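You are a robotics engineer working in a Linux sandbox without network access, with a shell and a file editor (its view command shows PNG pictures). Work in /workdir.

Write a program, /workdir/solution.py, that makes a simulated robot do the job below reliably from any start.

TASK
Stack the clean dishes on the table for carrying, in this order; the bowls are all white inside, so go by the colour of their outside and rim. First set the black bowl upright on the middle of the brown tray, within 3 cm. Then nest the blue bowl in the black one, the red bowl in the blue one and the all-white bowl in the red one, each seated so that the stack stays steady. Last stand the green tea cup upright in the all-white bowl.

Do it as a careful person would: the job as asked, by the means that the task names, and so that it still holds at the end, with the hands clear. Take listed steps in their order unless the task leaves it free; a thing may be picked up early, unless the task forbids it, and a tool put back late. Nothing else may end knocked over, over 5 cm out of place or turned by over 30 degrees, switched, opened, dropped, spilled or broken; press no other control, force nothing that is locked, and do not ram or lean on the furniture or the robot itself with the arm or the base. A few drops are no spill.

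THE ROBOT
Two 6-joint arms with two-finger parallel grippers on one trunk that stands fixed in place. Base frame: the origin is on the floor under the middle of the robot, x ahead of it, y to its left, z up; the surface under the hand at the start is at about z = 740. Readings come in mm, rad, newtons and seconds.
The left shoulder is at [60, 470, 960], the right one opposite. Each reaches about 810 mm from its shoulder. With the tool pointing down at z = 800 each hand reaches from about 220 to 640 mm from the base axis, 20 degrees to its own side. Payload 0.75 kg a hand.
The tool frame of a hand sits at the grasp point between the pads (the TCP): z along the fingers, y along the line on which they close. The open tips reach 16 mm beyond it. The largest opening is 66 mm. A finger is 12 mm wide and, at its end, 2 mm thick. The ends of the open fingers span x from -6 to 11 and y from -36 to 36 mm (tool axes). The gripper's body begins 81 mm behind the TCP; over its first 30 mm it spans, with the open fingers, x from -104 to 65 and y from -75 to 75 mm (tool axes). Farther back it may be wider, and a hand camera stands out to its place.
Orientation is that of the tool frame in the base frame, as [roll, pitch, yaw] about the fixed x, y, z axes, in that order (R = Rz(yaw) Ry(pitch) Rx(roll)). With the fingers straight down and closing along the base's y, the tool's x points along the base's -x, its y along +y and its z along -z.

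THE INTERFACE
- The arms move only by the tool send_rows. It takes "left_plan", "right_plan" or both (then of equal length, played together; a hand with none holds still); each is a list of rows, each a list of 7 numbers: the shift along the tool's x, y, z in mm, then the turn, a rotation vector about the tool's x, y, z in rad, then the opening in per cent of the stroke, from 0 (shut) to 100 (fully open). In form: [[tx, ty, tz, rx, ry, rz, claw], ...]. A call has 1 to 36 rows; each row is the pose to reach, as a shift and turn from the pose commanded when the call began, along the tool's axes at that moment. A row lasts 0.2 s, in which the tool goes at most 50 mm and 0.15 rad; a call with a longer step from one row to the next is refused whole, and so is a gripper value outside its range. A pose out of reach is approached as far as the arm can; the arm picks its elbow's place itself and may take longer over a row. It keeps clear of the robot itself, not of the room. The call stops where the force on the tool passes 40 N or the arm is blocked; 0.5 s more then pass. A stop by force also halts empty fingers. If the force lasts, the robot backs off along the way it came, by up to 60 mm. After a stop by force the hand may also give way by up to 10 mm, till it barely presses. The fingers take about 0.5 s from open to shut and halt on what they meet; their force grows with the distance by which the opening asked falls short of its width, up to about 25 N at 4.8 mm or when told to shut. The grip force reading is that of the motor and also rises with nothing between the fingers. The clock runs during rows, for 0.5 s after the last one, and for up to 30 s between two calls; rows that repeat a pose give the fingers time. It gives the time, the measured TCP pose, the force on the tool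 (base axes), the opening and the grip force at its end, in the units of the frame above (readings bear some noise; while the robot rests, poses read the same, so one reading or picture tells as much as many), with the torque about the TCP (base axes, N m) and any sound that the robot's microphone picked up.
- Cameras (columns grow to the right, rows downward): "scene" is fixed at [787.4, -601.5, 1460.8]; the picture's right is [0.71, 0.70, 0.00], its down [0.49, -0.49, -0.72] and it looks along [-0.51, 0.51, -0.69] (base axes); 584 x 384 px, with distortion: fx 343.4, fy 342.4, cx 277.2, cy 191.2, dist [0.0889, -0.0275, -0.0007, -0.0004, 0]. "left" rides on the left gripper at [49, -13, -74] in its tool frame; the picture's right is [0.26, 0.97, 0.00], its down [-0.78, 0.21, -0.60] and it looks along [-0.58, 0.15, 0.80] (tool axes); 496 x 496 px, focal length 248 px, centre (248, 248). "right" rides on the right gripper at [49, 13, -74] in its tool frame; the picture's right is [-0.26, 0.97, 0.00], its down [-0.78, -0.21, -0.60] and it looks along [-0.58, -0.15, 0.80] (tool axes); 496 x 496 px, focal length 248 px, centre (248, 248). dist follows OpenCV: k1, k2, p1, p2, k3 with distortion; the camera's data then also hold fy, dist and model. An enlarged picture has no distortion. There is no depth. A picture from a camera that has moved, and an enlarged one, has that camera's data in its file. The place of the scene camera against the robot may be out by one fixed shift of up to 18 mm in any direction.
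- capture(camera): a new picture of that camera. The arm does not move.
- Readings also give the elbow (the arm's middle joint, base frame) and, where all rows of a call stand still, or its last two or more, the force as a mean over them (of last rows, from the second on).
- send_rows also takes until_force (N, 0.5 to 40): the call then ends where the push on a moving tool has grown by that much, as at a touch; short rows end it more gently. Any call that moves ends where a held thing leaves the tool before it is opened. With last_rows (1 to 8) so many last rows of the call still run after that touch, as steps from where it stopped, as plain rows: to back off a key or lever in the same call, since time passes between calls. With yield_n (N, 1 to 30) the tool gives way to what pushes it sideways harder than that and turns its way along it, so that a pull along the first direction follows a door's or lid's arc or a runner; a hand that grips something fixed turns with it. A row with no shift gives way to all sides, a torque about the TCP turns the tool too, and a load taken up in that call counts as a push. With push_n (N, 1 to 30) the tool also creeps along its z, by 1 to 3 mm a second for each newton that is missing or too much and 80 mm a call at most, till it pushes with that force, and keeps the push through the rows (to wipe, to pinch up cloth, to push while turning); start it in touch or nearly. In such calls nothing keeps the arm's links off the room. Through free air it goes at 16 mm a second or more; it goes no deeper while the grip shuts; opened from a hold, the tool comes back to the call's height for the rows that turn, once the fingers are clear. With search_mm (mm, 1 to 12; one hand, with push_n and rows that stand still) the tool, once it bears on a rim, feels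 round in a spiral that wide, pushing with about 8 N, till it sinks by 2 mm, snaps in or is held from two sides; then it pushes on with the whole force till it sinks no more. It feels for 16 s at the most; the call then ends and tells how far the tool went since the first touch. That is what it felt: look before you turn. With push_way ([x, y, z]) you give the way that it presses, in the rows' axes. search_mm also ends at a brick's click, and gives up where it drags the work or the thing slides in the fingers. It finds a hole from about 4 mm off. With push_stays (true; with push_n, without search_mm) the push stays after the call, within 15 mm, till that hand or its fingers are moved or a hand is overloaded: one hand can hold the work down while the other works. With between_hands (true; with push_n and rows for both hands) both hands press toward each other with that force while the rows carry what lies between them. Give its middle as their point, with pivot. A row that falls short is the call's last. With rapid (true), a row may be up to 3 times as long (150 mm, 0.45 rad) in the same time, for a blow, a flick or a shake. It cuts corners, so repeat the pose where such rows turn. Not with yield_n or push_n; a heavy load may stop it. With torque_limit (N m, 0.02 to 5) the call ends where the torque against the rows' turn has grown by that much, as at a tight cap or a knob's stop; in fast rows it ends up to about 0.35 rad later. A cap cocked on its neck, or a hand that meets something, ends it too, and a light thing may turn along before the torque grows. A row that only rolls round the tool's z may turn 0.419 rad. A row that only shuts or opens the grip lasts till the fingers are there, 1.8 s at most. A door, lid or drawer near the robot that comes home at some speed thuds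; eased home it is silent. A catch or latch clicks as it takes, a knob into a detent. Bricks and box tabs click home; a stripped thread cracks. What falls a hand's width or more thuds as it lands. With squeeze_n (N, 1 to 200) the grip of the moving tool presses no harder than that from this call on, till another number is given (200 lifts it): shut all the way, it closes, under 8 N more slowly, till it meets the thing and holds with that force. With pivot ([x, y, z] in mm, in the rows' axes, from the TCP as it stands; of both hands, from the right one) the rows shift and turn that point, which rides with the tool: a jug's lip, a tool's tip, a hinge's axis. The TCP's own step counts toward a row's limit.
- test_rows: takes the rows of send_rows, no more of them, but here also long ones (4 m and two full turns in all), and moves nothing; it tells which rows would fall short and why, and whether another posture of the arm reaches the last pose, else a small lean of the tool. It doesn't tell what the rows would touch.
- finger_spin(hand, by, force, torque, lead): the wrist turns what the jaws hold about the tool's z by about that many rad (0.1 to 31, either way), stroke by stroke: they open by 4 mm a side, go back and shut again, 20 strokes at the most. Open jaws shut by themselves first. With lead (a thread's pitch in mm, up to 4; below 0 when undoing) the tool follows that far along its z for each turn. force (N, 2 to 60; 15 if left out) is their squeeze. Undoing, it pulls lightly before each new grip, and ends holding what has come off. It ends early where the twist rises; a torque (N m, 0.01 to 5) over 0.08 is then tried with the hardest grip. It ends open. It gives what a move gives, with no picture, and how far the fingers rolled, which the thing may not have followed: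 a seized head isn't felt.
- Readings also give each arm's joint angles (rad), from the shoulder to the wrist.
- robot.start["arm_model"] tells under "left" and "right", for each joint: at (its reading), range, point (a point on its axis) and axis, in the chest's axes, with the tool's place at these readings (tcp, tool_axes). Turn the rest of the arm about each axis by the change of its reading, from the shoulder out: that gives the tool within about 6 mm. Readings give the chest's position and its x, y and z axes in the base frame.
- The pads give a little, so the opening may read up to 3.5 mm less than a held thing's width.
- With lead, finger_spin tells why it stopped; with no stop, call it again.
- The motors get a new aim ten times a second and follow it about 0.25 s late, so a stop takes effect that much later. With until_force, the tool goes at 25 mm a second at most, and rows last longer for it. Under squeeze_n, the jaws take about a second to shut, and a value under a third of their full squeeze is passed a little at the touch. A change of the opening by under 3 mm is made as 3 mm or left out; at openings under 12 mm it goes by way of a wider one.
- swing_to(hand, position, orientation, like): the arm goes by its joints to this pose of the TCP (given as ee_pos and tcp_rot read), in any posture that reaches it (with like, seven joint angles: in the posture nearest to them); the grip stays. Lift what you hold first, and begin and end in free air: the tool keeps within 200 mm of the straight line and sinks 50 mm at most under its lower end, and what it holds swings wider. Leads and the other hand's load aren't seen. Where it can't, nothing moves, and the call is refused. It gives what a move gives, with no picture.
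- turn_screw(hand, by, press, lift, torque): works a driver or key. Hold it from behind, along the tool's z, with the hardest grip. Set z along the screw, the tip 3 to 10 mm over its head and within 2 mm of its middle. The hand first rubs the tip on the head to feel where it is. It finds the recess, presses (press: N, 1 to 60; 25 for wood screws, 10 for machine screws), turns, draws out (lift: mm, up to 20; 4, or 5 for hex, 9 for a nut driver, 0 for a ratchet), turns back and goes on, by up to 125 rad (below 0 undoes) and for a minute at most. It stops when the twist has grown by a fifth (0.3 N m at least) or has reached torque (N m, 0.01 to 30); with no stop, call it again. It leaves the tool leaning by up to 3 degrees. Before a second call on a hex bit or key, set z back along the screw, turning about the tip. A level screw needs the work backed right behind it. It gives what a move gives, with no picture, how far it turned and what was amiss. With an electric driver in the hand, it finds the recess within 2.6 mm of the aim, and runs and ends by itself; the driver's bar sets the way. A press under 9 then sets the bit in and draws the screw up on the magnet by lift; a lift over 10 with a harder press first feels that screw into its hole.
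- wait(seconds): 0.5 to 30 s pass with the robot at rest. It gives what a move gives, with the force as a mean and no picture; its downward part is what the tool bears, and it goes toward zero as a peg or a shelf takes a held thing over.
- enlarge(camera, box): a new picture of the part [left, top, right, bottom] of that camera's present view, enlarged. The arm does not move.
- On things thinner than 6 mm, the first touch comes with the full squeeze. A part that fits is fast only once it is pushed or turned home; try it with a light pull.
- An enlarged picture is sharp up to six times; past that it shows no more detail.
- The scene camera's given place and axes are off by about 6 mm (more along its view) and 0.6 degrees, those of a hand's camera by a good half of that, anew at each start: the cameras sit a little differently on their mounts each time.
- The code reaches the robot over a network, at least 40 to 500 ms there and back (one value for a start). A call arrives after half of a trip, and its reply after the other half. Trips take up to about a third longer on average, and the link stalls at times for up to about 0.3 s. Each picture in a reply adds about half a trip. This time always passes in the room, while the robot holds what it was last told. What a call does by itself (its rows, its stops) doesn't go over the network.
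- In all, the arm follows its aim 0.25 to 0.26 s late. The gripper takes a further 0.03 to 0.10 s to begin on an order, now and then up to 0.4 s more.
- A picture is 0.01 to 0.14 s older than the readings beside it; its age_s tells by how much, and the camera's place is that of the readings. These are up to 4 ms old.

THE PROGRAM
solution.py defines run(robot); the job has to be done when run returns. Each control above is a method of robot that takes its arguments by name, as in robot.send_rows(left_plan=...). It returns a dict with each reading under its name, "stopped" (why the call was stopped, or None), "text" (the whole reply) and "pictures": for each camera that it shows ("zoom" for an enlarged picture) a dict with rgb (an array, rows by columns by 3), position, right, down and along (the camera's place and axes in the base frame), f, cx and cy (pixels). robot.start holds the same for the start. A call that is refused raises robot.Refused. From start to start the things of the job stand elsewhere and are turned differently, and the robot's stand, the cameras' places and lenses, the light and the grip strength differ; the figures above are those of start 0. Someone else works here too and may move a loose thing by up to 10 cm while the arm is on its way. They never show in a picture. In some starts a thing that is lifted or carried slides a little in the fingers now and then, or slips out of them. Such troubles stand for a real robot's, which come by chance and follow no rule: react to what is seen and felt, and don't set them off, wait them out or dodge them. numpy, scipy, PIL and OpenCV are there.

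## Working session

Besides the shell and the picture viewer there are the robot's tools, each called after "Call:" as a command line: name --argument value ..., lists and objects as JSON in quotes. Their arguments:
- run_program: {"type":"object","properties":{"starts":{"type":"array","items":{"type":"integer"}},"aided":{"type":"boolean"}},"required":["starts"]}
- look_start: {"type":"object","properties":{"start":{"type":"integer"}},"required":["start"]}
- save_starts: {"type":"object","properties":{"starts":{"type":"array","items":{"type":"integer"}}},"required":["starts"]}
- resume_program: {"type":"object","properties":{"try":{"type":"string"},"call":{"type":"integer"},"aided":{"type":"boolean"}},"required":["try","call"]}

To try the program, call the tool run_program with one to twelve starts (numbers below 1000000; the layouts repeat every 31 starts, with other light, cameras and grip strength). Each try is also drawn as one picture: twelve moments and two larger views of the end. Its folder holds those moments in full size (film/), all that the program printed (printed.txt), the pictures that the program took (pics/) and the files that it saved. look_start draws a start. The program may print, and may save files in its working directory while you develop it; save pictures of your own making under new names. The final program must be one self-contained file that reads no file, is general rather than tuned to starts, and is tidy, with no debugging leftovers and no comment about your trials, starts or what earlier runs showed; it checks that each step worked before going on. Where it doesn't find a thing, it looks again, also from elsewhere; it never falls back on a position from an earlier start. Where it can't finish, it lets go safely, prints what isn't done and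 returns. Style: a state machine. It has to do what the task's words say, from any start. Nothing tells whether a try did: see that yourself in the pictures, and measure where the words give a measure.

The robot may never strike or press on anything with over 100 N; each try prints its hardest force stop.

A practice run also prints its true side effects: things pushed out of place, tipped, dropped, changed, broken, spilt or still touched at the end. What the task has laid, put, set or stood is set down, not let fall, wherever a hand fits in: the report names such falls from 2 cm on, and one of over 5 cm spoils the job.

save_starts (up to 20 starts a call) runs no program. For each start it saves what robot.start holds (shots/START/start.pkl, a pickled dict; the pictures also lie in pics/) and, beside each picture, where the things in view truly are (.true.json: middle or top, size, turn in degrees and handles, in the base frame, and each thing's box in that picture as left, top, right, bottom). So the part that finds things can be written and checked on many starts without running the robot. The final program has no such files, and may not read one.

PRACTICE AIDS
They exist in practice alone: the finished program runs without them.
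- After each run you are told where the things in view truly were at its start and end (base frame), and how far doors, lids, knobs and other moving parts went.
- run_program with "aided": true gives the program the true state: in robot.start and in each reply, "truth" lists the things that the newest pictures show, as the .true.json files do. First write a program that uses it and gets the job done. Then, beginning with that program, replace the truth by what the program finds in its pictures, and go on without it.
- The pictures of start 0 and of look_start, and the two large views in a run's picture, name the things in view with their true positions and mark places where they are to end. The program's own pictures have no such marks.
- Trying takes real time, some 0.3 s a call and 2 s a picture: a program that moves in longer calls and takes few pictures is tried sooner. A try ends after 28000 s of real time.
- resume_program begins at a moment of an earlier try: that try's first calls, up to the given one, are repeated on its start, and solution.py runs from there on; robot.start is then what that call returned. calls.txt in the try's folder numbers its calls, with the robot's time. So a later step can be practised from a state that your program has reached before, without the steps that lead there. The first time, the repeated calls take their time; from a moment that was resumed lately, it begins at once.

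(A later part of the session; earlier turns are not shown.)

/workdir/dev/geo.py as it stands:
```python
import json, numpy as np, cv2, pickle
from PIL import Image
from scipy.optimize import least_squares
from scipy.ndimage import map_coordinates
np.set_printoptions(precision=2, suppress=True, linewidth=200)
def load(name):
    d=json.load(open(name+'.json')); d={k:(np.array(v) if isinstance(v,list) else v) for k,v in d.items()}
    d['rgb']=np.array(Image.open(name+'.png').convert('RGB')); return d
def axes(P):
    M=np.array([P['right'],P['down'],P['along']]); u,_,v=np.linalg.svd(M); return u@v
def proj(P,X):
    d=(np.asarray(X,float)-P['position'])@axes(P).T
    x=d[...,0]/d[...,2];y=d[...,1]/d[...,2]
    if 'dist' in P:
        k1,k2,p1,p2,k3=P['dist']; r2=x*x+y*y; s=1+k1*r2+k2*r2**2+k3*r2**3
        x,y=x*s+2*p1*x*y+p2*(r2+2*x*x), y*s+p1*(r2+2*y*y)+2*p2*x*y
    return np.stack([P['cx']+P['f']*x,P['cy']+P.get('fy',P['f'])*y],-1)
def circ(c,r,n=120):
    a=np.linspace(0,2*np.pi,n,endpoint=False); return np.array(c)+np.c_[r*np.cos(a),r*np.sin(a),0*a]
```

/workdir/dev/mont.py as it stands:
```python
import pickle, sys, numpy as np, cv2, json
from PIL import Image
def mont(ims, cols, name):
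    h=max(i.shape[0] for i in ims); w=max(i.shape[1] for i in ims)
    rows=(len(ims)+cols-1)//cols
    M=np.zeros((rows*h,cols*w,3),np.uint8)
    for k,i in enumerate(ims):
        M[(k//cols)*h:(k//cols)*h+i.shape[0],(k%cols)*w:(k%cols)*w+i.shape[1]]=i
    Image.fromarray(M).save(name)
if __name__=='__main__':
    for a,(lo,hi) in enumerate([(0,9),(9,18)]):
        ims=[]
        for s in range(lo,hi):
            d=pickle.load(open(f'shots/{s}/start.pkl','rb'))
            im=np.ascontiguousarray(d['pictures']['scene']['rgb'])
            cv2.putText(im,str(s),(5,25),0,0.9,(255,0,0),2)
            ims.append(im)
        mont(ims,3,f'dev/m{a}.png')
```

```bash
cd /workdir; cat src/b_vision.py
```

```text
# ---------------------------------------------------------------- seeing

OUTLINE_POINTS = 144


def camera_pose(picture):
    u, _, vt = np.linalg.svd([picture["right"], picture["down"], picture["along"]])
    return Pose(np.asarray(picture["position"], float), (u @ vt).T)


class View:
    """A picture with its camera."""

    def __init__(self, picture, shift=0.0):
        gain = np.clip(210 / (np.percentile(picture["rgb"].max(2), 99.5) + 1), 1, 6)
        self.rgb = (gain * picture["rgb"]).astype(np.float32)
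        camera = camera_pose(picture)
        self.pos, self.axes = camera.pos + shift, camera.rot.T
        self.focal = np.array([picture["f"], picture.get("fy", picture["f"])])
        self.middle = np.array([picture["cx"], picture["cy"]]) - 0.5
        self.dist = picture.get("dist", np.zeros(5))
        self.size = np.array(self.rgb.shape[1::-1])
        red, green, blue = np.moveaxis(self.rgb, 2, 0)
        self.white = float(np.percentile(self.rgb.min(2), 99.3))
        cast = np.median(self.rgb[self.rgb.min(2) >= self.white], axis=0) / self.white
        bluish = np.maximum(blue / cast[2] - red / cast[0] - 0.06 * self.white, 0)
        self.pale = gaussian_filter(np.maximum(self.rgb.min(2) - 1.5 * bluish, 0), 0.6)
        self.green = gaussian_filter(green - np.maximum(red, blue), 0.8)
        self.grey = np.clip((self.pale / np.maximum(gaussian_filter(self.rgb.max(2), 0.6), 1) - 0.58) / 0.12, 0, 1)

    def project(self, points):
        d = (points - self.pos) @ self.axes.T
        x, y = np.moveaxis(d[..., :2] / np.maximum(d[..., 2:], 1.0), -1, 0)
        k1, k2, p1, p2, k3 = self.dist
        r2 = np.minimum(x * x + y * y, 2.0)
        s = 1 + r2 * (k1 + r2 * (k2 + r2 * k3))
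        bent = np.stack([x * s + 2 * p1 * x * y + p2 * (r2 + 2 * x * x),
                         y * s + 2 * p2 * x * y + p1 * (r2 + 2 * y * y)], -1)
        return bent * self.focal + self.middle

    def scale(self, point):
        """Pixels to a millimetre at that point."""
        return self.focal[0] / max((point - self.pos) @ self.axes[2], 30.0)

    def onto(self, point, z):
        """Where the line of sight through a point meets that height."""
        return self.pos + (point - self.pos) * (z - self.pos[2]) / (point[2] - self.pos[2])

    def faces(self, rim):
        """How squarely it looks into that rim: 1 along its axis, 0 from the side, and less from behind."""
        return rim.normal @ unit(self.pos - rim.centre)

    def shows(self, pixels, margin=0.0):
        return np.all((pixels >= margin) & (pixels <= self.size - 1 - margin), axis=-1)

    def sample(self, image, pixels):
        where = [pixels[..., 1], pixels[..., 0]]
        if image.ndim == 2:
            return map_coordinates(image, where, order=1, mode="nearest")
        return np.stack([self.sample(image[..., c], pixels) for c in range(image.shape[2])], -1)

    def plane(self, centre, normal, reach, step):
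        """A square grid of points on a plane, and where the picture shows them."""
        ticks = np.arange(-round(reach / step), round(reach / step) + 1) * step
        axes = turn_onto(UP, normal)
        points = centre + ticks[:, None, None] * axes[:, 0] + ticks[None, :, None] * axes[:, 1]
        return points, self.project(points)

    def normals(self, points, tangents, outward):
        """Where a curve shows, and its normals there toward the outward side."""
        pixels = self.project(points)
        along = unit(self.project(points + tangents) - pixels)
        across = np.c_[along[:, 1], -along[:, 0]]
        side = np.sum(across * (self.project(points + outward) - pixels), axis=1, keepdims=True)
        return pixels, np.where(side < 0, -across, across)

    def falls(self, image, pixels, normals, window, wanted=None):
        """The steepest fall of the image along each normal: its place and its depth."""
        offsets = np.linspace(-window, window, 2 * int(np.ceil(window * 3)) + 1)
        line = pixels[:, None] + normals[:, None] * offsets[:, None]
        step = normals[:, None] * 1.1
        fall = self.sample(image, line - step) - self.sample(image, line + step)
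        fall *= self.shows(line, 2)
        merit = fall * (1 - 0.25 * (offsets / window) ** 2)
        if wanted is not None:
            merit *= wanted(line)
        best = np.argmax(merit, axis=1)
        rows = np.arange(len(pixels))
        inner = (best > 0) & (best < len(offsets) - 1)
        return line[rows, best], fall[rows, best] * inner


def peaks(score, apart, least, most):
    """Indices of the highest local maxima."""
    found = np.argwhere((score == maximum_filter(score, int(apart))) & (score > least))
    return [tuple(i) for i in sorted(found, key=lambda i: -score[tuple(i)])[:most]]


def ring_mean(image, inner, outer, weight=lambda azimuth: 1.0):
    """The mean of the image over a ring round each pixel."""
    n = int(np.ceil(outer))
    x, y = np.mgrid[-n:n + 1, -n:n + 1]
    ring = np.clip(np.minimum(np.hypot(x, y) - inner, outer - np.hypot(x, y)) + 0.5, 0, 1)
    kernel = ring * weight(np.arctan2(y, x)) / ring.sum()
    return cv2.filter2D(image.astype(np.float32), -1, kernel.astype(np.float32), borderType=cv2.BORDER_CONSTANT)


def edge_directions(flat, shown, faint):
    """Cosine and sine of twice the direction of the image's slope; they fade where the slope is faint."""
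    gx, gy = np.gradient(np.atleast_3d(flat), axis=(0, 1))
    xx, yy, xy = (np.sum(a * b, -1) for a, b in ((gx, gx), (gy, gy), (gx, gy)))
    weight = cv2.erode(shown.astype(np.uint8), np.ones((3, 3))) / (xx + yy + faint)
    return (xx - yy) * weight, 2 * xy * weight


def rim_guesses(view, dish, near, reach, most=6):
    """Rough places, the likeliest first, where a rim like this dish's may lie within reach of near."""
    step = dish.edge / 20
    points, pixels = view.plane(near.centre, near.normal, reach + 1.6 * dish.edge, step)
    shown = view.shows(pixels)
    sizes = np.array([0.82, 0.88, 0.94, 1.0, 1.06, 1.13, 1.2])
    if dish.is_cup:
        green = np.clip((view.sample(view.green, pixels) + 8) / 25, 0, 1) * shown
        scores = [ring_mean(green, r, 1.14 * r) - ring_mean(green, 0.5 * r, 0.92 * r) for r in 20 * sizes]
    else:
        pale = view.sample(view.pale, pixels) / view.white
        white = np.clip((pale - 0.5) / 0.25, 0, 1) * shown
        cos2, sin2 = edge_directions(pale, shown, 0.002)
        scores = []
        for r in 20 * sizes:
            inside, outside = ring_mean(white, 0.75 * r, 0.97 * r), ring_mean(white, 1.03 * r, 1.22 * r)
            roundness = (ring_mean(cos2, r - 1, r + 1, lambda azimuth: np.cos(2 * azimuth))
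                         + ring_mean(sin2, r - 1, r + 1, lambda azimuth: np.sin(2 * azimuth)))
            scores.append(0.4 * (inside - outside) + 0.6 * inside * roundness)
    scores = np.array(scores) * (np.linalg.norm(points - near.centre, axis=-1) <= reach)
    size = sizes[scores.argmax(0)]
    return [Rim(view.pos + (points[i] - view.pos) / size[i], near.normal)
            for i in peaks(scores.max(0), 9, 0.15, most)]


def outer_wall(dish, rim, out):
    """Which way the dish's outside faces below the rim, along these spokes."""
    return out * np.cos(dish.lean) - rim.normal * np.sin(dish.lean)


def rim_edges(view, dish, rim, window):
    """Points round the rim, the edges found near them, their normals and whether each can be the rim's."""
    out = spokes(rim.normal, OUTLINE_POINTS)
    points = rim.centre + dish.edge * out
    pixels, normals = view.normals(points, np.cross(rim.normal, out), out)
    if dish.is_cup:
        edges, fall = view.falls(-view.green, pixels, normals, window)
        return points, edges, normals, (fall > 9) & (view.sample(view.green, edges + 1.5 * normals) > 2)

    wall = outer_wall(dish, rim, out)
    white = view.white * np.clip(1 - wall[:, 2:], 0.65, 1)        # an inside that faces down lies in shade

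    def like_rim(places):
        """White china lies within; or, where that is in shade, it gives way to a much darker glaze."""
        within, beyond = (places + step * normals[:, None] for step in (-2.8, 1.8))
        pale = view.sample(view.pale, within)
        china = np.clip((pale / white - 0.4) / 0.3, 0, 1) * view.sample(view.grey, within)
        glaze = np.clip((0.75 - view.sample(view.pale, beyond) / (pale + 1)) / 0.25, 0, 1) * (pale > 0.3 * white)
        return china if dish.colour == "white" else np.maximum(china, 0.7 * glaze)

    edges, fall = view.falls(view.pale, pixels, normals, window, like_rim)
    good = (fall > 0.07 * view.white) & (like_rim(edges[:, None])[:, 0] > 0.3)
    if dish.colour == "white":
        # Where the white outer wall shows below the rim, its lower outline is the stronger edge.
        facing = np.sum(wall * unit(view.pos - points), axis=1)
        good &= (facing < 0.02) | (facing * 22 * view.scale(rim.centre) > 2 * window + 2)
    return points, edges, normals, good


def body_edges(view, dish, rim, window):
    """The same for the outline of the cup's whole green body."""
    out = spokes(rim.normal, 48)
    rings = np.vstack([rim.centre - depth * rim.normal + radius * out for depth, radius in CUP_PROFILE])
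    corners = ConvexHull(view.project(rings)).vertices
    loop = rings[np.r_[corners, corners[0]]]
    along = np.r_[0, np.cumsum(np.linalg.norm(np.diff(view.project(loop), axis=0), axis=1))]
    stations = np.linspace(0, along[-1], OUTLINE_POINTS, endpoint=False)
    points, ahead = (np.transpose([np.interp(stations + step, along, v) for v in loop.T]) for step in (0, 0.5))
    pixels, normals = view.normals(points, unit(ahead - points), unit(points - points.mean(0)))
    edges, fall = view.falls(view.green, pixels, normals, window)
    inside, outside = (view.sample(view.green, edges + step * normals) for step in (-2.5, 2.5))
    return points, edges, normals, (fall > 9) & (inside > 4) & (outside < 4)


def fit_rim(view, dish, guess, slack=0.2, first=9.0, outline=rim_edges):
    """Fit the dish's outline to the picture; slack is how far its axis may be from the guess's (rad)."""
    rim = guess
    across = spokes(guess.normal, 4)[:2]
    x = np.r_[guess.centre, 0.0, 0.0]
    scale = view.scale(guess.centre) * dish.edge / BLACK.edge

    def unpack(x):
        return Rim(x[:3], unit(guess.normal + x[3:] @ across))

    def misfit(x):
        motion = rim.onto(unpack(x))
        return np.sum((view.project(points @ motion.rot.T + motion.pos) - edges) * normals, axis=1)[good]

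    for window in np.maximum(np.array([first, first, first / 2, 2.5, 1.5, 1.2]) * scale, 2.0):
        rim = unpack(x)
        points, edges, normals, good = outline(view, dish, rim, window)
        if good.mean() < 1 / 8:
            return None
        soft = max(0.15 * window, 0.35)
        x = least_squares(lambda x: np.r_[misfit(x), soft * x[3:] / slack, soft * (x[:3] - guess.centre) / 60],
                          x, loss="cauchy", f_scale=soft, x_scale=[1, 1, 1, 0.02, 0.02], max_nfev=12).x
    return replace(unpack(x), seen=float(np.sum(np.abs(misfit(x)) < max(0.45 * scale, 0.6))) / OUTLINE_POINTS)


def green_patches(view):
    """Where the cup's middle is, if a green patch of the right size in the picture is the cup lying on the table."""
    for patch in cv2.findContours((view.green > 4).astype(np.uint8), cv2.RETR_EXTERNAL, cv2.CHAIN_APPROX_SIMPLE)[0]:
        moments = cv2.moments(cv2.convexHull(patch))
        if moments["m00"] > 100:
            pixel = np.array([moments["m10"], moments["m01"]]) / moments["m00"]
            sight = np.r_[(pixel - view.middle) / view.focal, 1.0] @ view.axes
            middle = view.onto(view.pos + sight, TABLE_Z + CUP.inner)
            if sight[2] < -0.2 and 0.6 < moments["m00"] / (CUP.height * view.scale(middle)) ** 2 < 1.7:
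                yield middle


def rim_colours(view, dish, rim):
    """Colours on a bowl's rim and just beyond it, where its outside is hidden, against its white inside."""
    out = spokes(rim.normal, 72)
    hidden_wall = np.sum(outer_wall(dish, rim, out) * (view.pos - rim.centre - dish.edge * out), axis=1) < 0
    out = out[hidden_wall & view.shows(view.project(rim.centre + 64 * out), 1)]
    inside, band, beyond = (view.sample(view.rgb, view.project(rim.centre + (dish.edge + r) * out))
                            for r in (-4.0, 1.8, 6.5))
    clear = inside.min(1) > 0.5 * view.white
    if clear.sum() < 6:
        return None
    white = np.median(inside[clear], axis=0)
    return band[clear] / white, beyond[clear] / white


def tray_guesses(view, centre, reach, most=3):
    """Places where four straight edges form the tray's rectangle, the likeliest first."""
    step = 3.0
    points, pixels = view.plane(centre, UP, reach + 190, step)
    blur = max(0.4 * step * view.scale(centre), 0.5)
    flat = view.sample(gaussian_filter(np.log(view.rgb + 25), (blur, blur, 0)), pixels)
    cos2, sin2 = (gaussian_filter(v, 1.2) for v in edge_directions(flat, view.shows(pixels), 0.006))
    size = flat.shape[0]
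    middle = (size - 1) / 2
    long, short = (int(round(v / step)) for v in TRAY_HALF)
    yaws = np.radians(np.arange(0, 180, 3))
    scores = []
    for yaw in yaws:
        warp = cv2.getRotationMatrix2D((middle, middle), -np.degrees(yaw), 1)
        aligned = cv2.warpAffine(cos2 * np.cos(2 * yaw) + sin2 * np.sin(2 * yaw), warp, (size, size))
        ends = np.sqrt(np.maximum(cv2.blur(aligned, (2 * short - 5, 1)), 0) + 0.02)
        sides = np.sqrt(np.maximum(cv2.blur(-aligned, (1, 2 * long - 5)), 0) + 0.02)
        score = sum(np.roll(ends, sign * long, 0) + np.roll(sides, sign * short, 1) for sign in (1, -1)) / 4
        scores.append(cv2.warpAffine(score, warp, (size, size), flags=cv2.INTER_LINEAR | cv2.WARP_INVERSE_MAP))
    scores = np.array(scores)
    brown = (flat[..., 0] > flat[..., 1] + 0.03) & (flat[..., 0] > np.log(110))
    allowed = (np.linalg.norm(points - centre, axis=-1) <= reach) & (ring_mean(brown, -1, short - 3) > 0.3)
    best = scores.max(0) * allowed
    return [Tray(points[i], yaws[scores[(slice(None), *i)].argmax()]) for i in peaks(best, 15, 0.4, most)]


def tray_side_scores(view, tray, side, offsets):
    """How well the rim fits at each offset of one side.

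    The rim's top is lighter than the brown wall that shows below it, and the foot of an inner wall gleams.
    """
    out, along = heading(tray.yaw + side * np.pi / 2), heading(tray.yaw + (side + 1) * np.pi / 2)
    middle = tray.centre + TRAY_HALF[side % 2] * out
    stations = np.linspace(-1, 1, 25) * (TRAY_HALF[1 - side % 2] - 15)
    line = middle + stations[:, None, None] * along + offsets[None, :, None] * out
    toward = view.pos - middle
    slant = toward @ out / toward[2]
    width = max(4.0, 1.5 / view.scale(middle))

    def shade(offset):
        return np.log(view.sample(view.rgb, view.project(line + offset * out)) + 20)

    wall = shade(width if slant > -0.15 else -width)
    merit = np.clip((shade(0) - wall).mean(-1) / 0.25, -0.5, 1)
    if slant <= -0.15:
        foot = 11.5 * slant - 6.5
        gleam = shade(foot) - (shade(foot - width) + shade(foot + width)) / 2
        merit = 0.75 * merit + 0.4 * np.clip(gleam.mean(-1) / 0.2, -0.5, 1)
    brown = np.clip((wall[..., 0] - wall[..., 2] - 0.3) / 0.35, 0, 1)
    return gaussian_filter(np.mean(merit * brown * view.shows(view.project(line), 2), axis=0), 0.8)


def fit_tray(view, guess, slack):
    """Move the guess onto the tray's rim, whose size may seem off by slack; gives the tray and its score."""
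    offsets = np.arange(-24.0, 24.1)
    stretch = 0.2 * ((offsets[:, None] + offsets) / slack) ** 2
    best, best_score = guess, 0.0
    for yaw in guess.yaw + np.radians(np.arange(-4.5, 4.6, 0.75)):
        sides = [tray_side_scores(view, Tray(guess.centre, yaw), side, offsets) for side in range(4)]
        sides = [np.sqrt(np.maximum(s, 0) + 0.02) for s in sides]
        centre, score = guess.centre, 0.0
        for side in (0, 1):
            pair = sides[side][:, None] + sides[side + 2] - stretch
            i, j = np.unravel_index(pair.argmax(), pair.shape)
            centre = centre + heading(yaw + side * np.pi / 2) * (offsets[i] - offsets[j]) / 2
            score += pair[i, j] / 4
        if score > best_score:
            best, best_score = Tray(centre, yaw), score
    return best, best_score


def green_cans(view, cup):
    """Tall green things on the table, other than the cup at that rim."""
    green = (view.green > 3 + 0.05 * view.rgb[..., 1]).astype(np.uint8)
    if cup is not None:
        for depth in np.linspace(0, CUP.height, 5):
            centre = cup.centre - depth * cup.normal
            cv2.circle(green, np.round(view.project(centre)).astype(int).tolist(), int(48 * view.scale(centre)), 0, -1)
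    green = gaussian_filter(green.astype(np.float32), 10 * view.scale(TABLE_MIDDLE))
    points, _ = view.plane(TABLE_MIDDLE, UP, TABLE_REACH, 8.0)
    pixels = view.project(points + np.linspace(-5, CAN_HEIGHT - 20, 8)[:, None, None, None] * UP)
    score = np.mean(view.sample(green, pixels) * view.shows(pixels), axis=0)
    return [Obstacle(points[i] + CAN_HEIGHT * UP, CAN_RADIUS + 12) for i in peaks(score, 15, 0.25, 1)]
```

```bash
cd /workdir; cat src/c_look.py src/e_grip.py
```

```text
def bowl_colour(view, dish, rim):
    """The colour of the bowl whose rim was fitted as this dish's; None where it can't be told."""
    colours = rim_colours(view, dish, rim)
    if colours is None:
        return None
    band, beyond = colours
    red, green, blue = np.median(band, axis=0)
    if np.percentile(np.abs(band - beyond).max(1), 40) < 0.09:
        return "white"
    if blue > 0.62 and blue > 1.08 * red:
        return "blue"
    if red > 0.72 and green < 0.68 * red and blue > 0.65 * green:
        return "red"
    if red < 0.68 and green < 1.15 * red:
        return "black"
    return None


def refined_rim(view, dish, guess, slack, least, first=9.0, outline=rim_edges):
    """A fit, repeated if it is only a partial one; None if less than that share of the outline is seen."""
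    rim = fit_rim(view, dish, guess, slack, first, outline)
    if rim is not None and least / 2 < rim.seen < 0.85:
        rim = max(rim, fit_rim(view, dish, rim, slack, 6.0, outline) or rim, key=lambda rim: rim.seen)
    return rim if rim is not None and rim.seen >= least else None


def rims_near(view, dish, near, reach, slack, least, height):
    """Rims of this dish's size that face the camera, within reach of near and within height of its plane."""
    for guess in [near] + rim_guesses(view, dish, near, reach, 4):
        rim = refined_rim(view, dish, guess, slack, least)
        if rim is not None and view.faces(rim) > 0.03:
            above, aside, tilt = rim.offset_from(near)
            if abs(above) < height and length(aside) < 1.3 * reach and tilt < 2.5 * slack + 0.05:
                yield rim


def most_seen(rims):
    best = None
    for rim in rims:
        if best is None or rim.seen > best.seen:
            best = rim
        if best.seen > 0.7:
            break
    return best


def has_colour(view, dish, rim):
    return dish.is_cup or bowl_colour(view, dish, rim) == dish.colour


def can_rest(dish, rim):
    """Whether the dish can lie so, on the table or on what stands there."""
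    lowest = rim.centre[2] - dish.height * np.cos(rim.tilt) - dish.foot * np.sin(rim.tilt)
    return rim.tilt < dish.steepest and -25 < lowest - TABLE_Z < 120


def find_rim(view, dish, near, reach, height, slack=0.2, least=0.55):
    """The rim of the dish of this colour within reach of near; else None."""
    rims = rims_near(view, dish, near, reach, slack, least, height)
    return most_seen(rim for rim in rims if has_colour(view, dish, rim))


def lying_cups(view, azimuths, least, guesses=()):
    """Ways in which the fallen cup may lie, with its mouth to about one of those sides, by the outline of its body."""
    for guess in chain(guesses, (cup_on_side(*place) for place in product(green_patches(view), azimuths))):
        rim = refined_rim(view, CUP, guess, 0.3, least, 16.0, body_edges)
        if rim is not None and rim.tilt < CUP.steepest + 0.07:
            yield rim


def lying_rims(view, dish, point, reach):
    """The ways in which the dish may lie near a point, at any tilt: one picture of a circle often allows two."""
    cups = lying_cups(view, np.arange(8) * np.pi / 4, 0.65) if dish.is_cup else ()
    cup = max(cups, key=lambda rim: rim.seen + 0.04 * rim.on_edge, default=None)
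    if cup is not None and cup.on_edge:
        middle = view.onto(cup.centre - CUP.height / 2 * cup.normal, TABLE_Z + CUP.outer)
        return [cup_on_side(middle, azimuth_of(cup.normal))]
    normals = [turn(tilt * heading(azimuth)) @ UP for tilt in np.arange(0, dish.steepest, 0.39)
               for azimuth in np.linspace(0, 2 * np.pi, 1 + int(14 * np.sin(tilt)), endpoint=False)]
    guesses = (guess for normal in normals if view.faces(Rim(point, normal)) > 0.3
               for guess in rim_guesses(view, dish, Rim(point, normal), reach, 3))
    fits = (fit_rim(view, dish, guess, 0.5) for guess in guesses)
    best = most_seen(rim for rim in fits if rim is not None and rim.seen > 0.55 and has_colour(view, dish, rim))
    if best is None:
        return [cup] if cup is not None and can_rest(dish, cup) else []
    sight = unit(view.pos - best.centre)
    twins = [fit_rim(view, dish, Rim(best.centre, normal), 0.5)
             for normal in (best.normal, 2 * (best.normal @ sight) * sight - best.normal)]
    return [rim for rim in twins if rim is not None and rim.seen > 0.45 and can_rest(dish, rim)]


def follow_rim(view, dish, near, reach, least):
    """The rim of a dish that is known to be close to near, and may be mostly hidden; else None."""
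    if near.on_edge and dish.is_cup and view.faces(near) < 0.4:
        return most_seen(rim for rim in lying_cups(view, [azimuth_of(near.normal)], least, [near]) if rim.on_edge)
    return most_seen(rims_near(view, dish, near, reach, 0.2, least, reach))


def carried_rim(view, dish, near, reach):
    """The same for a dish in another hand: half of its rim and a finger's edge can pass for a rim farther off."""
    rim = follow_rim(view, dish, near, reach, 0.4)
    if rim is None or rim.seen > 0.6:
        return rim
    nearer = (fit_rim(view, dish, rim.shifted(step * unit(view.pos - rim.centre)), 0.2, 6.0) for step in (50, 35, 20))
    return most_seen(fit for fit in nearer if fit is not None and fit.seen > rim.seen + 0.07) or rim


def still_there(view, dish, rim):
    """Whether part of this rim still shows at its place."""
    points, edges, _, good = rim_edges(view, dish, rim, 5 * view.scale(rim.centre))
    return np.mean(good & (np.linalg.norm(edges - view.project(points), axis=1) < 2.5 * view.scale(rim.centre))) > 0.2


# Outline of the open fingers' ends in the left hand's tool frame; the right hand is its mirror image.
FINGER_OUTLINES = np.array([
    [[-11.5, -36.2, -19.4], [-0.7, -33.4, 16.0], [9.7, -33.4, 16.0], [15.5, -44.7, -11.5]],
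    [[-9.0, 33.0, -17.8], [-0.8, 32.2, 16.0], [9.3, 32.2, 16.0], [13.5, 42.6, -5.4]]])
HAND_CAMERA = np.array([48.7, -12.8, -73.6])


def camera_offset(view, tool, mirror):
    """How far a hand's camera sits from its stated place (tool axes), by the open fingers in its picture."""
    points, tangents, outward = [], [], []
    for outline in FINGER_OUTLINES * [1, mirror, 1]:
        for k, shares in enumerate((np.linspace(0, 0.95, 18), np.linspace(0.2, 0.75, 6), np.linspace(0.05, 1, 18))):
            along = unit(outline[k + 1] - outline[k])
            for share in shares:
                points.append(outline[k] + share * (outline[k + 1] - outline[k]))
                tangents.append(along)
                outward.append(unit(points[-1] - outline.mean(0)))
    points = np.array(points) @ tool.rot.T + tool.pos
    _, normals = view.normals(points, np.array(tangents) @ tool.rot.T, np.array(outward) @ tool.rot.T)
    dark = -gaussian_filter(np.log(view.rgb.max(2) + 12), 0.7)

    def outline_at(offsets):
        return view.project(points - (offsets @ tool.rot.T)[..., None, :])

    ticks = np.arange(-9.0, 9.1, 1.0)
    grid = np.stack(np.meshgrid(ticks, ticks, ticks), -1).reshape(-1, 3)
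    pixels = outline_at(grid)
    contrast = view.sample(dark, pixels - 3 * normals) - view.sample(dark, pixels + 3 * normals)
    offset = grid[np.clip(contrast, 0, 0.7).sum(1).argmax()]
    for window in (4.0, 2.5):
        edges, fall = view.falls(dark, outline_at(offset), normals, window)

        def misfit(offset):
            return np.sum((outline_at(offset) - edges) * normals, axis=1)[fall > 0.2]

        if np.mean(fall > 0.2) < 0.6:
            return None
        offset = least_squares(misfit, offset, loss="cauchy", f_scale=0.6).x
    return offset if np.sum(np.abs(misfit(offset)) < 1.0) > 0.65 * len(points) else None


class Eye:
    """A camera, and the searches that are made with it."""

    def __init__(self, robot, name):
        self.robot, self.name = robot, name
        self.whole = None

    def view(self, picture):
        raise NotImplementedError

    def look(self):
        self.whole = self.view(self.robot.capture(camera=self.name)["pictures"][self.name])
        return self.whole

    def zoom(self, point, radius):
        """An enlarged view of a ball; the camera must not have moved since the last look."""
        size = self.whole.size
        half = np.clip(1.1 * radius * self.whole.scale(point), size[1] / 12, size[1] / 2) * size / size[1]
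        middle = np.clip(self.whole.project(point), half, size - half)
        box = np.round(np.r_[middle - half, middle + half]).astype(int).tolist()
        return self.view(self.robot.enlarge(camera=self.name, box=box)["pictures"]["zoom"])

    def find_dishes(self, dishes):
        """The rims of those of the dishes that the last look shows upright on the table."""
        found = {}
        for model in (BLACK, CUP):
            level = at_height(TABLE_MIDDLE, TABLE_Z + model.height)
            for guess in rim_guesses(self.whole, model, Rim(level, UP), TABLE_REACH, 7):
                wanted = [dish for dish in dishes if dish.is_cup == model.is_cup and dish not in found]
                if not wanted:
                    break
                near = Rim(self.whole.onto(guess.centre, level[2] + 15), UP)
                view = self.zoom(near.centre, 110)
                for dish in wanted:
                    rim = find_rim(view, dish, near, 70, 60)
                    if rim is not None and rim.tilt < LEVEL and can_rest(dish, rim):
                        found[dish] = rim
                        break
        return found

    def find_tray(self, near=TABLE_MIDDLE, reach=400.0):
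        """The tray, if the last look shows it within reach of that point."""
        best, best_score = None, 0.7
        for guess in tray_guesses(self.whole, at_height(near, TABLE_Z + TRAY_HEIGHT), reach):
            tray, score = fit_tray(self.zoom(guess.centre, 190), guess, 6)
            if score > best_score:
                best, best_score = tray, score
            if best_score > 0.8:
                break
        return best


class SceneCamera(Eye):
    def __init__(self, robot):
        super().__init__(robot, "scene")
        self.shift = np.zeros(3)

    def view(self, picture):
        return View(picture, self.shift)

    def level(self, rims):
        """Correct the camera's height, once, by dishes that stand on the table; gives their rims anew."""
        errors = [TABLE_Z + dish.height - rim.centre[2] for dish, rim in rims.items()]
        change = UP * np.median(errors) if len(errors) >= 3 and not self.shift.any() else 0 * UP
        self.shift = self.shift + change
        self.whole.pos = self.whole.pos + change
        return {dish: rim.shifted(change) for dish, rim in rims.items()}


# ---------------------------------------------------------------- gripping

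TIP = np.array([4.5, 0.0, 16.0])      # between the fingertips, in the tool frame
PINCH = np.array([4.5, 0.0, 9.0])     # the middle of where they press
NESTED_BITE = 8.5                     # on a bowl that sits in another
CLASP_BITE = 49.0                     # from the lying cup's rim to where the fingers fit round it
PITCHES = sorted(np.arange(-6, 8) * 0.15, key=abs)
STANDOFF = 130.0                      # how far back from a grip the hand first looks
CARRY_ROOM = 35.0                     # between a carried dish and what it passes
AWKWARD = 8.0                         # the cost from which on a plan is better avoided
ARM_ROOM = 30.0                       # between the two arms
WATCH_ROOM = 45.0                     # between the working arm and the watching one
FREE_HEIGHT = 915.0                   # of an empty hand, above all that stands on the table
PARK = np.array([110.0, 210.0, 1010.0])
DECK_FRONT, DECK_TOP = 175.0, 835.0   # the deck on which the arms stand

# From where a hand watches the stack: elevation, swerve from its own shoulder's side, and distance.
WATCH_VIEWS = ((0.72, 0.0, 360), (0.9, 0.0, 360), (0.72, 0.0, 420), (0.72, 0.45, 360), (1.1, 0.0, 360),
               (0.9, -0.35, 360), (0.65, 0.3, 440))

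# Balls (x, y, z, radius in the tool frame) that cover the half-open fingers and the gripper.
HAND_BALLS = np.array(
    [[4.5, s * y, z, r] for s in (-1, 1) for y, z, r in ((17, 13, 6), (19, -4, 10), (23, -28, 15), (28, -55, 21))]
    + [[x, y, -96, 15] for x in (-25, 25) for y in (-62, -30, 0, 30, 62)]
    + [[x, y, -96, 15] for x in (-91, -60, 52) for y in (-22, 22)] + [[49, 0, -74, 22], [0, 0, -165, 50]], float)


@dataclass(frozen=True)
class Grip:
    """A pinch of a rim: where round the dish, which way the hand faces, its pitch about the closing line, how deep."""
    azimuth: float
    facing: int
    pitch: float
    bite: float

    def pose(self, dish, rim, back=0.0):
        """The tool's pose on that rim, or so far back from it along the fingers."""
        out = heading(self.azimuth)
        down = -out * np.sin(dish.lean) - UP * np.cos(dish.lean)
        closing = self.facing * (UP * np.sin(dish.lean) - out * np.cos(dish.lean))
        rot = turn(closing * self.pitch) @ np.c_[np.cross(closing, down), closing, down]
        half = (self.bite - 4 * abs(np.sin(self.pitch))) / 2
        tip = out * 0.975 * (dish.inner + dish.outer) / 2 + half * (down + rot[:, 2] / np.cos(self.pitch))
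        return Pose(rim.centre, turn_onto(UP, rim.normal)) @ Pose(tip - rot @ (TIP + back * UP), rot)


class Clasp(Grip):
    """A grip across the lying cup where it is narrow enough; its azimuth is counted from the cup's top."""

    def pose(self, dish, rim, back=0.0):
        side = turn(self.azimuth * rim.normal) @ unit(np.cross(UP, rim.normal))
        down, closing = np.cross(side, rim.normal), self.facing * side
        rot = turn(closing * self.pitch) @ np.c_[np.cross(closing, down), closing, down]
        return Pose(rim.centre - self.bite * rim.normal - rot @ (TIP + (back - 9) * UP), rot)


def held_rim(view, dish, held, tool):
    """The rim, in the tool's frame, of a dish that was last held so; it may have swung about the closing line."""
    best = None
    for angle in (0.0, 0.3, -0.3, 0.6, -0.6, 0.9, -0.9, 1.2, -1.2):
        swing = turn([0, angle, 0])
        guess = held.through(tool @ Pose(PINCH - swing @ PINCH, swing))
        rim = follow_rim(view, dish, guess, 20, 0.35 if angle else 0.22)
        if rim is not None and (best is None or rim.seen > best.seen + 0.08):
            best = rim
        if best is not None and best.seen > 0.35:
            break
    return best and best.through(tool.inverse())


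def fingers_down(point, ahead):
    """The pose at this point with the fingers straight down and the camera looking ahead."""
    return Pose(point, np.c_[-ahead, np.cross(UP, ahead), -UP])


def park_posture(arm):
    """Over the robot's own deck, out of the cameras' way."""
    point = PARK * [1, arm.mirror, 1]
    return arm.posture(fingers_down(point, heading(azimuth_of(point - arm.shoulder))))


def circling_postures(arm, point, sides):
    """Postures in which this hand's camera sees a point, from those of so many sides that it can reach."""
    azimuths = azimuth_of(arm.shoulder - point) + (np.arange(sides) - (sides - 1) / 2) * 2 * np.pi / sides
    postures = []
    for out in map(heading, azimuths):
        ways = (arm.posture(fingers_down(at_height(point + distance * out, FREE_HEIGHT + 30), -out))
                for distance in (170, 110))
        postures += [joints for joints in ways if joints is not None][:1]
    return postures


def watch_postures(arm, point):
    """Postures, the best first, in which this hand's camera sees a point ahead of its open fingers."""
    between_fingers = turn_onto(unit(np.array([-0.24, 0.11 * arm.mirror, 0.96])), UP)
    postures = []
    for elevation, swerve, farthest in WATCH_VIEWS:
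        back = heading(azimuth_of(arm.shoulder - point) - arm.mirror * swerve)
        sight = -back * np.cos(elevation) - UP * np.sin(elevation)
        across = unit(np.cross(UP, sight))
        rot = np.c_[np.cross(across, sight), across, sight] @ between_fingers
        ways = (arm.posture(Pose(point - distance * sight - rot @ (HAND_CAMERA * [1, arm.mirror, 1]), rot))
                for distance in (farthest, farthest - 40, farthest - 75))
        postures += [joints for joints in ways if joints is not None][:1]
    return postures


def lift_height(rim):
    """How far a dish is first raised; one that lies tilted needs more to come free."""
    return 22 + 50 * np.sin(rim.tilt) * (rim.tilt > LEVEL)


def clearance(pose, obstacles):
    """The least room between the hand at this pose and the obstacles, the table or the robot's deck."""
    balls = HAND_BALLS[:, :3] @ pose.rot.T + pose.pos
    sides = [(balls[:, 0] - DECK_FRONT, balls[:, 2] - DECK_TOP), (0 * balls[:, 0], balls[:, 2] - TABLE_Z - 6)]
    sides += [(np.linalg.norm((balls - o.top)[:, :2], axis=1) - o.radius, balls[:, 2] - o.top[2]) for o in obstacles]
    beside, above = np.moveaxis(np.array(sides), 1, 0)
    room = np.where((beside > 0) & (above > 0), np.hypot(beside, above), np.maximum(beside, above))
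    return float(np.min(room - HAND_BALLS[:, 3]))


def crowding(grip, dish, rim, obstacles):
    """How cramped the hand is on its way to that grip; infinite where it doesn't fit."""
    others = [o for o in obstacles if not o.bears(rim)]
    room = min(clearance(grip.pose(dish, rim, back), others) for back in (0, 30, 60, STANDOFF))
    return max(0.0, 32 - room) / 8 if room > 6 else np.inf


def rim_cost(grip, dish, rim, obstacles):
    """Crowding, and the risk of things that no camera has shown: they can only stand beyond the dish."""
    unseen = max(0.0, np.cos(grip.azimuth)) * np.clip((rim.centre[0] - 380) / 100, 0, 2)
    return unseen + crowding(grip, dish, rim, obstacles)


def strain(arm, poses):
    """How awkward it is for the arm to pass these poses; infinite where it can't."""
    postures = []
    for pose in poses:
        joints = arm.posture(pose)
        if joints is None or (postures and np.abs(joints - postures[-1]).max() > 1.5):
            return np.inf
        postures.append(joints)
    _, shoulder, elbow, forearm, wrist, roll = np.transpose(postures)
    excess = [6 * (1.0 - elbow), 3 * (elbow - 2.3), 3 * (0.7 - wrist), 8 * (shoulder - 0.95),
              2 * (np.abs(roll) - 2.4), np.abs(forearm) - 0.7]
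    return float(np.maximum(excess, 0).sum(0).mean())


def cheapest(grip, azimuths, cost):
    """The grip at that one of the azimuths where it costs least, and its cost."""
    grips = (replace(grip, azimuth=azimuth) for azimuth in azimuths)
    return min(((grip, cost(grip)) for grip in grips), key=lambda pair: pair[1])


def leave_cost(arm, grip, dish, target, obstacles):
    cost = 0.8 * abs(grip.azimuth - azimuth_of(arm.shoulder - target.centre)) + rim_cost(grip, dish, target, obstacles)
    if cost == np.inf:
        return cost
    poses = [grip.pose(dish, target.shifted(height * UP)) for height in (0, 70)]
    lean_to_watcher = -poses[0].rot[:, 2] @ heading(azimuth_of(arm.other.shoulder - target.centre))
    return cost + 4 * max(lean_to_watcher, 0) + 1.5 * strain(arm, poses)


def easiest_leave(arm, grip, dish, target, obstacles):
    """That grip, turned round the dish so that it is left at target most easily, and the cost of this."""
    azimuths = azimuth_of(arm.shoulder - target.centre) + np.radians(np.arange(-75, 76, 25))
    return cheapest(grip, azimuths, lambda grip: leave_cost(arm, grip, dish, target, obstacles))


def take_cost(arm, grip, dish, source, obstacles, tried):
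    repeats = sum(g.facing == grip.facing and abs(wrapped(g.azimuth - grip.azimuth)) < 0.3 for g in tried)
    low_side = heading(grip.azimuth) @ source.normal + np.sin(source.tilt)
    cost = (0.15 * abs(grip.azimuth - azimuth_of(arm.shoulder - source.centre)) + 0.7 * repeats + 3 * low_side
            + rim_cost(grip, dish, source, obstacles))
    if cost == np.inf:
        return cost
    pose = grip.pose(dish, source)
    return cost + strain(arm, [grip.pose(dish, source, STANDOFF), pose, pose.shifted(lift_height(source) * UP)])


def easiest_take(arm, grip, dish, source, obstacles, tried):
    """That grip, turned round the dish so that it is taken most easily; grips that were tried count as harder."""
    azimuths = azimuth_of(arm.shoulder - source.centre) + np.radians(np.arange(-150, 181, 30))
    return cheapest(grip, azimuths, lambda grip: take_cost(arm, grip, dish, source, obstacles, tried))


@dataclass
class Plan:
    arm: Arm
    take: Grip
    leave: Grip
    cost: float

    @property
    def clasps(self):
        return isinstance(self.take, Clasp)

    def has_room(self, dish, source, target):
        """Whether the way leads past the other arm, when that is parked."""
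        return self.arm.room(self.way(dish, source, target), park_posture(self.arm.other), loaded=True) > ARM_ROOM

    def way(self, dish, source, target):
        """Postures that the arm passes from here on, roughly."""
        poses = [] if self.arm.holds else [self.take.pose(dish, source, back) for back in (STANDOFF, 0)]
        poses += [self.leave.pose(dish, target.shifted(height * UP)) for height in (100, 0)]
        stops = [self.arm.joints] + [self.arm.posture_near(pose) for pose in poses]
        return np.vstack([np.linspace(a, b, 7) for a, b in zip(stops, stops[1:])])


def best_plan(arms, dish, source, target, obstacles, tried=()):
    """The easiest way for an arm to take the dish at source and leave it at target; else None."""
    nested = not dish.is_cup and any(o.bears(source) for o in obstacles)
    best = None
    for pitch, arm, side in product(PITCHES, arms, (1, -1)):
        if best is not None and best.cost < 4 * abs(pitch):
            break
        grip = Grip(0.0, side * arm.mirror, pitch, NESTED_BITE if nested else dish.bite)
        leave, leaving = easiest_leave(arm, grip, dish, target, obstacles)
        if leaving == np.inf:
            continue
        take, taking = easiest_take(arm, grip, dish, source, obstacles, tried)
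        plan = Plan(arm, take, leave, taking + leaving + 4 * abs(pitch) + 2 * max(-pitch - 0.3, 0))
        if plan.cost < (np.inf if best is None else best.cost - 0.05) and plan.has_room(dish, source, target):
            best = plan
    return best


def easiest_clasp(arm, grip, rim, obstacles):
    """That clasp, rolled round the lying cup so that the hand gets there most easily, and the cost of this."""
    def cost(grip):
        poses = [grip.pose(CUP, rim, STANDOFF), grip.pose(CUP, rim), grip.pose(CUP, rim.shifted(70 * UP))]
        return 3 * abs(grip.azimuth) + crowding(grip, CUP, rim, obstacles) + strain(arm, poses)

    return cheapest(grip, (0.0, 0.2, -0.2, 0.4, -0.4, 0.55, -0.55), cost)


def turning_plan(arms, source, spots, seat, obstacles):
    """A plan to clasp the lying cup and lay it where its rim is easily taken, and that place; else None."""
    grips = [(arm, *easiest_clasp(arm, Clasp(0.0, facing, pitch, CLASP_BITE), source, obstacles))
             for pitch, arm, facing in product(PITCHES, arms, (1, -1))]
    grips = sorted((grip for grip in grips if grip[2] < np.inf), key=lambda grip: grip[2] + 2 * abs(grip[1].pitch))[:8]
    for swerve, spot in product((1.05, -1.05), spots):
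        taker = min(arms, key=lambda arm: apart(arm.shoulder, spot.centre))
        azimuth = azimuth_of(taker.shoulder - spot.centre) - taker.mirror * swerve
        target = cup_on_side(at_height(spot.centre, TABLE_Z + CUP.outer), azimuth)
        for arm, take, taking in grips:
            leave, leaving = easiest_clasp(arm, take, target, obstacles)
            plan = Plan(arm, take, leave, taking + leaving)
            if leaving < 6 and plan.has_room(CUP, source, target):
                onward = best_plan([taker], CUP, target, seat, obstacles)
                if onward is not None and onward.cost < AWKWARD - 1:
                    return plan, target
                break
    return None


def carry_height(dish, point, obstacles):
    """The height of the rim at which a dish safely passes over this point."""
    tops = [o.top[2] - max(0.0, apart(o.top, point) - o.radius - dish.outer - CARRY_ROOM) for o in obstacles]
    return max(tops + [TABLE_Z + TRAY_HEIGHT - 8]) + CARRY_ROOM + dish.height


def carry_path(arm, dish, held, target, joints, obstacles):
    """Poses that take a held dish, no higher than need be, to where it is over its target in that posture.

    A dish that is upright is kept so.  One that was taken lying turns on the way, and needs more room to turn upright.
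    """
    start, end = arm.forward(arm.joints)[0], arm.forward(joints)[0]
    swing = (joints[0] - arm.joints[0]) * arm.axes[0]
    lying = held.through(arm.pose).tilt > 2 * LEVEL
    rows = max(length(end.pos - start.pos) / 22, np.abs(joints - arm.joints).max() / 0.08)
    poses, height = [arm.pose], 0.0
    for share in np.r_[0, eased(rows)]:
        pose = arm.forward(arm.joints + share * (joints - arm.joints))[0] @ start.inverse() @ arm.pose
        rim = held.through(pose)
        height = max(height, carry_height(dish, rim.centre, obstacles))
        if lying:
            level = Rim(at_height(rim.centre, height + (-35 if target.on_edge else 40) * np.sin(rim.tilt)), rim.normal)
        else:
            level = Rim(at_height(rim.centre, height), turn((share - 1) * swing) @ target.normal)
        steps = (32, 0.1) if share else (12, 0.05)
        poses += path_between(poses[-1], arm.drawn_in(rim.onto(level) @ pose), *steps)
    return poses[1:]


def free_spots(dish, near, tray, homes, obstacles):
    """Rims for this dish, the nearest first, at free places on the table: amid those where dishes have stood."""
    places = list(homes) + [place for a, b in combinations(homes, 2) for place in np.linspace(a, b, 5)[1:-1]]
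    spots = []
    for place in sorted(places, key=lambda place: apart(place, near)):
        beside = np.abs((place - tray.centre) @ turn(tray.yaw * UP))[:2] - TRAY_HALF
        room = min([length(np.maximum(beside, 0)) + 15] + [apart(o.top, place) - o.radius for o in obstacles])
        if room > dish.outer + 28:
            spots.append(Rim(at_height(place, TABLE_Z + dish.height), UP))
    return spots
```

```bash
cd /workdir; sed -n 150,260p runs/047_start82/trace.txt | cut -c1-200; ls runs/047_start82 runs/047_start82/film; cat dev/lib.py | head -80
```

```text
   #188 reach blue [285.  37. 814.] d[12.  4.  7.] n4.1 s0.92  TRUE [287  47 775]t0y163
RECONSIDER #188 t344
STRADDLE #188 t344
   #190 straddle blue [292.  42. 813.] d[ 4.  1. -1.] n3.8 s0.76 togo [-6.5  1.8 28.5] TRUE [287  47 775]t0y163
   #192 straddle blue [293.  44. 812.] d[ 0.  1. -0.] n3.4 s0.49 togo [-1.   0.  -1.5] TRUE [287  47 775]t0y163
PINCH #192 t351
   F [-1.2  3.   5.3] gap 4.3 z 811.5
LIFT #193 t354
   #195 held_rim blue [299.  40. 826.] d[ 6. -4. -1.] n5.9 s0.55  TRUE [292  45 789]t5y173
CARRY #195 t356
   #197 held_rim blue [ 262. -160.  902.] d[ 0.  0. -0.] n4.2 s0.56  TRUE [ 260 -164  872]t1y-134 [ 248 -198  782]t52y-27
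AIM #197 t364
   SETBACK the stack isn't where it was seen
STEP_ASIDE #198 t364
WATCH #199 t369
   #201 find_stack black NONE  TRUE [ 247 -198  782]t52y-27
   #204 find_stack black NONE  TRUE [ 247 -198  782]t52y-27
   #207 find_stack black NONE  TRUE [ 247 -198  782]t52y-27
   #210 find_stack black NONE  TRUE [ 247 -198  782]t52y-27
   #213 find_stack black [ 236. -219.  801.] d[ 0.  0. -2.] n14.0 s0.94  TRUE [ 247 -198  782]t52y-27
CARRY #213 t390
   #215 held_rim blue [ 234. -165.  900.] d[1. 1. 0.] n3.4 s0.57  TRUE [ 232 -169  871]t2y-131 [ 238 -209  782]t53y-19
AIM #215 t398
   #217 carried_rim blue [ 230. -173.  900.] d[23. -2.  4.] n2.2 s0.84  TRUE [ 232 -169  871]t2y-131 [ 237 -210  782]t53y-19
LOWER #217 t398
   SETBACK a move was stopped (out of reach)
RECOVER #217 t398
   SETBACK a move was stopped (the other arm is in the way)
RECOVER #218 t402
   SETBACK a move was stopped (the other arm is in the way)
RECOVER #219 t405
   SETBACK a move was stopped (the other arm is in the way)
RECOVER #220 t407
   SETBACK a move was stopped (the other arm is in the way)
RECOVER #221 t410
   SETBACK a move was stopped (the other arm is in the way)
RECOVER #222 t412
   SETBACK a move was stopped (the other arm is in the way)
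RECOVER #223 t414
   SETBACK a move was stopped (the other arm is in the way)
RECOVER #224 t417
   SETBACK a move was stopped (the other arm is in the way)
RECOVER #225 t419
   #228 held_rim blue [ 195.  -25. 1182.] d[-1. -1. -0.] n2.9 s0.61  TRUE [ 200  -26 1153]t2y-130
CARRY #228 t425
   #231 held_rim blue [225. -79. 864.] d[-0.  6. 14.] n10.2 s0.42  TRUE [217 -87 835]t8y-132
AIM #231 t436
STEP_ASIDE #231 t436
WATCH #232 t439
   #235 find_stack black NONE  TRUE [ 237 -209  782]t52y-19
   #238 find_stack black NONE  TRUE [ 237 -209  782]t52y-19
   #241 find_stack black NONE  TRUE [ 237 -209  782]t52y-19
   #244 find_stack black [ 229. -231.  801.] d[ 1.  1. -4.] n13.8 s0.87  TRUE [ 237 -209  782]t52y-19
CARRY #244 t458
   !! stopped 245 stopped in row 9 (left hand): the force on the tool passed its limit at 40 N (the readings are from after the stop); the commanded pose is now the measured one | 
   SETBACK a move was stopped (stopped in row 9 (left hand): the force on the tool passed its limit at 40 N (the readings are from after the stop); the commanded pose is now the measured one)
RECOVER #245 t463
   SETBACK a move was stopped (the other arm is in the way)
RECOVER #246 t465
   SETBACK a move was stopped (the other arm is in the way)
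RECOVER #247 t468
   SETBACK a move was stopped (the other arm is in the way)
RECOVER #248 t470
   SETBACK a move was stopped (the other arm is in the way)
RECOVER #249 t473
   SETBACK a move was stopped (the other arm is in the way)
RECOVER #250 t475
   SETBACK a move was stopped (the other arm is in the way)
RECOVER #251 t478
   SETBACK a move was stopped (the other arm is in the way)
RECOVER #252 t480
   SETBACK a move was stopped (the other arm is in the way)
RECOVER #253 t483
   #256 held_rim blue [ 144.   -3. 1216.] d[-0. -2. -4.] n4.3 s0.40  TRUE [ 151   -2 1189]t7y-126
CARRY #256 t488
   !! stopped 258 stopped in row 3 (left hand): the force on the tool passed its limit at 40 N (the readings are from after the stop); the commanded pose is now the measured one | 
   SETBACK a move was stopped (stopped in row 3 (left hand): the force on the tool passed its limit at 40 N (the readings are from after the stop); the commanded pose is now the measured one)
RECOVER #258 t497
   #260 held_rim blue [151.  -1. 944.] d[-1.  2.  7.] n4.5 s0.42  TRUE [149  -5 916]t1y-124
CARRY #260 t500
   #262 held_rim blue [138.  28. 890.] d[-2.  4.  7.] n5.6 s0.41  TRUE [137  20 862]t7y-123
AIM #262 t503
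STEP_ASIDE #262 t503
WATCH #263 t507
   #266 find_stack black [ 230. -231.  802.] d[ 1.  1. -2.] n11.5 s0.87  TRUE [ 237 -209  782]t52y-19
CARRY #266 t510
   #269 held_rim blue [ -9. 314. 891.] d[-2. -3. -4.] n15.3 s0.42  TRUE [  2 300 869]t18y-117
AIM #269 t514
   #271 carried_rim blue NONE  TRUE [  2 301 869]t18y-117
   SETBACK the blue bowl isn't to be seen over the stack
LAY_ASIDE #271 t514
CARRY #272 t520
   #275 held_rim blue [ -9. 318. 891.] d[-0.  0.  0.] n15.5 s0.40  TRUE [  1 305 869]t18y-117
AIM #275 t522
LOWER #275 t522
   !! stopped 278 stopped in row 4 (left hand): the held thing left the tool; the commanded pose is now the measured one | 
   SETBACK a move was stopped (stopped in row 4 (left hand): the held thing left the tool; the commanded pose is now the measured one)
LET_GO #278 t529
FINISH #278 t529
REPORT #279 t535
END ['bowl[ 237 -209  782]t52y-19', 'tray[ 284 -119  750]t0y-86', 'bowl[ -3 320 863]t0y-73', 'bowl[559 333 771]t0y147', 'bowl[ 518 -189  771]t0y92', ' cup[572  95 778]t0y-88']
runs/047_start82:
calls.txt
film
film.png
forces.txt
lags.txt
pics
printed.txt
solution.py
trace.txt

runs/047_start82/film:
00_0s.png
01_21s.png
02_59s.png
03_84s.png
04_97s.png
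05_129s.png
06_167s.png
07_214s.png
08_273s.png
09_330s.png
10_463s.png
11_535s.png
import sys, os
sys.path.insert(0,'/workdir/dev')
from geo import load
from mont import mont
from PIL import Image
import pickle, json, glob
for f in ('a_head','b_vision','c_look','d_arm','e_grip'):
    exec(compile(open(f'/workdir/src/{f}.py').read(),f,'exec'))
np.set_printoptions(precision=2, suppress=True, linewidth=200)
def draw(view,dish,rim,im=None,col=(0,255,0)):
    im=np.ascontiguousarray(view.rgb.astype(np.uint8)) if im is None else im
    for p in view.project(rim.centre+dish.edge*spokes(rim.normal,72)): cv2.circle(im,tuple(int(round(x)) for x in p),1,col,-1)
    return im
def picture(run,call):
    """the picture taken by that call number"""
    d=glob.glob(f'/workdir/runs/{run}')[0]
    calls=[int(l.split()[0]) for l in open(d+'/calls.txt') if l.split()[-1] in('capture','enlarge')]
    names=sorted(n[:-4] for n in glob.glob(d+'/pics/*.png') if not os.path.basename(n).startswith('000_'))
    names.sort(key=lambda n:int(os.path.basename(n).split('_')[0]))
    return load(names[calls.index(call)])
def show(run,calls,cols=4,size=400):
    ims=[]
    for c in calls:
        im=picture(run,c)['rgb']; im=np.ascontiguousarray(cv2.resize(im,(size,size*im.shape[0]//im.shape[1]),interpolation=cv2.INTER_AREA)); cv2.putText(im,str(c),(4,18),0,.6,(0,255,0),2); ims.append(im)
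    mont(ims,cols,'/workdir/dev/m.png')
```

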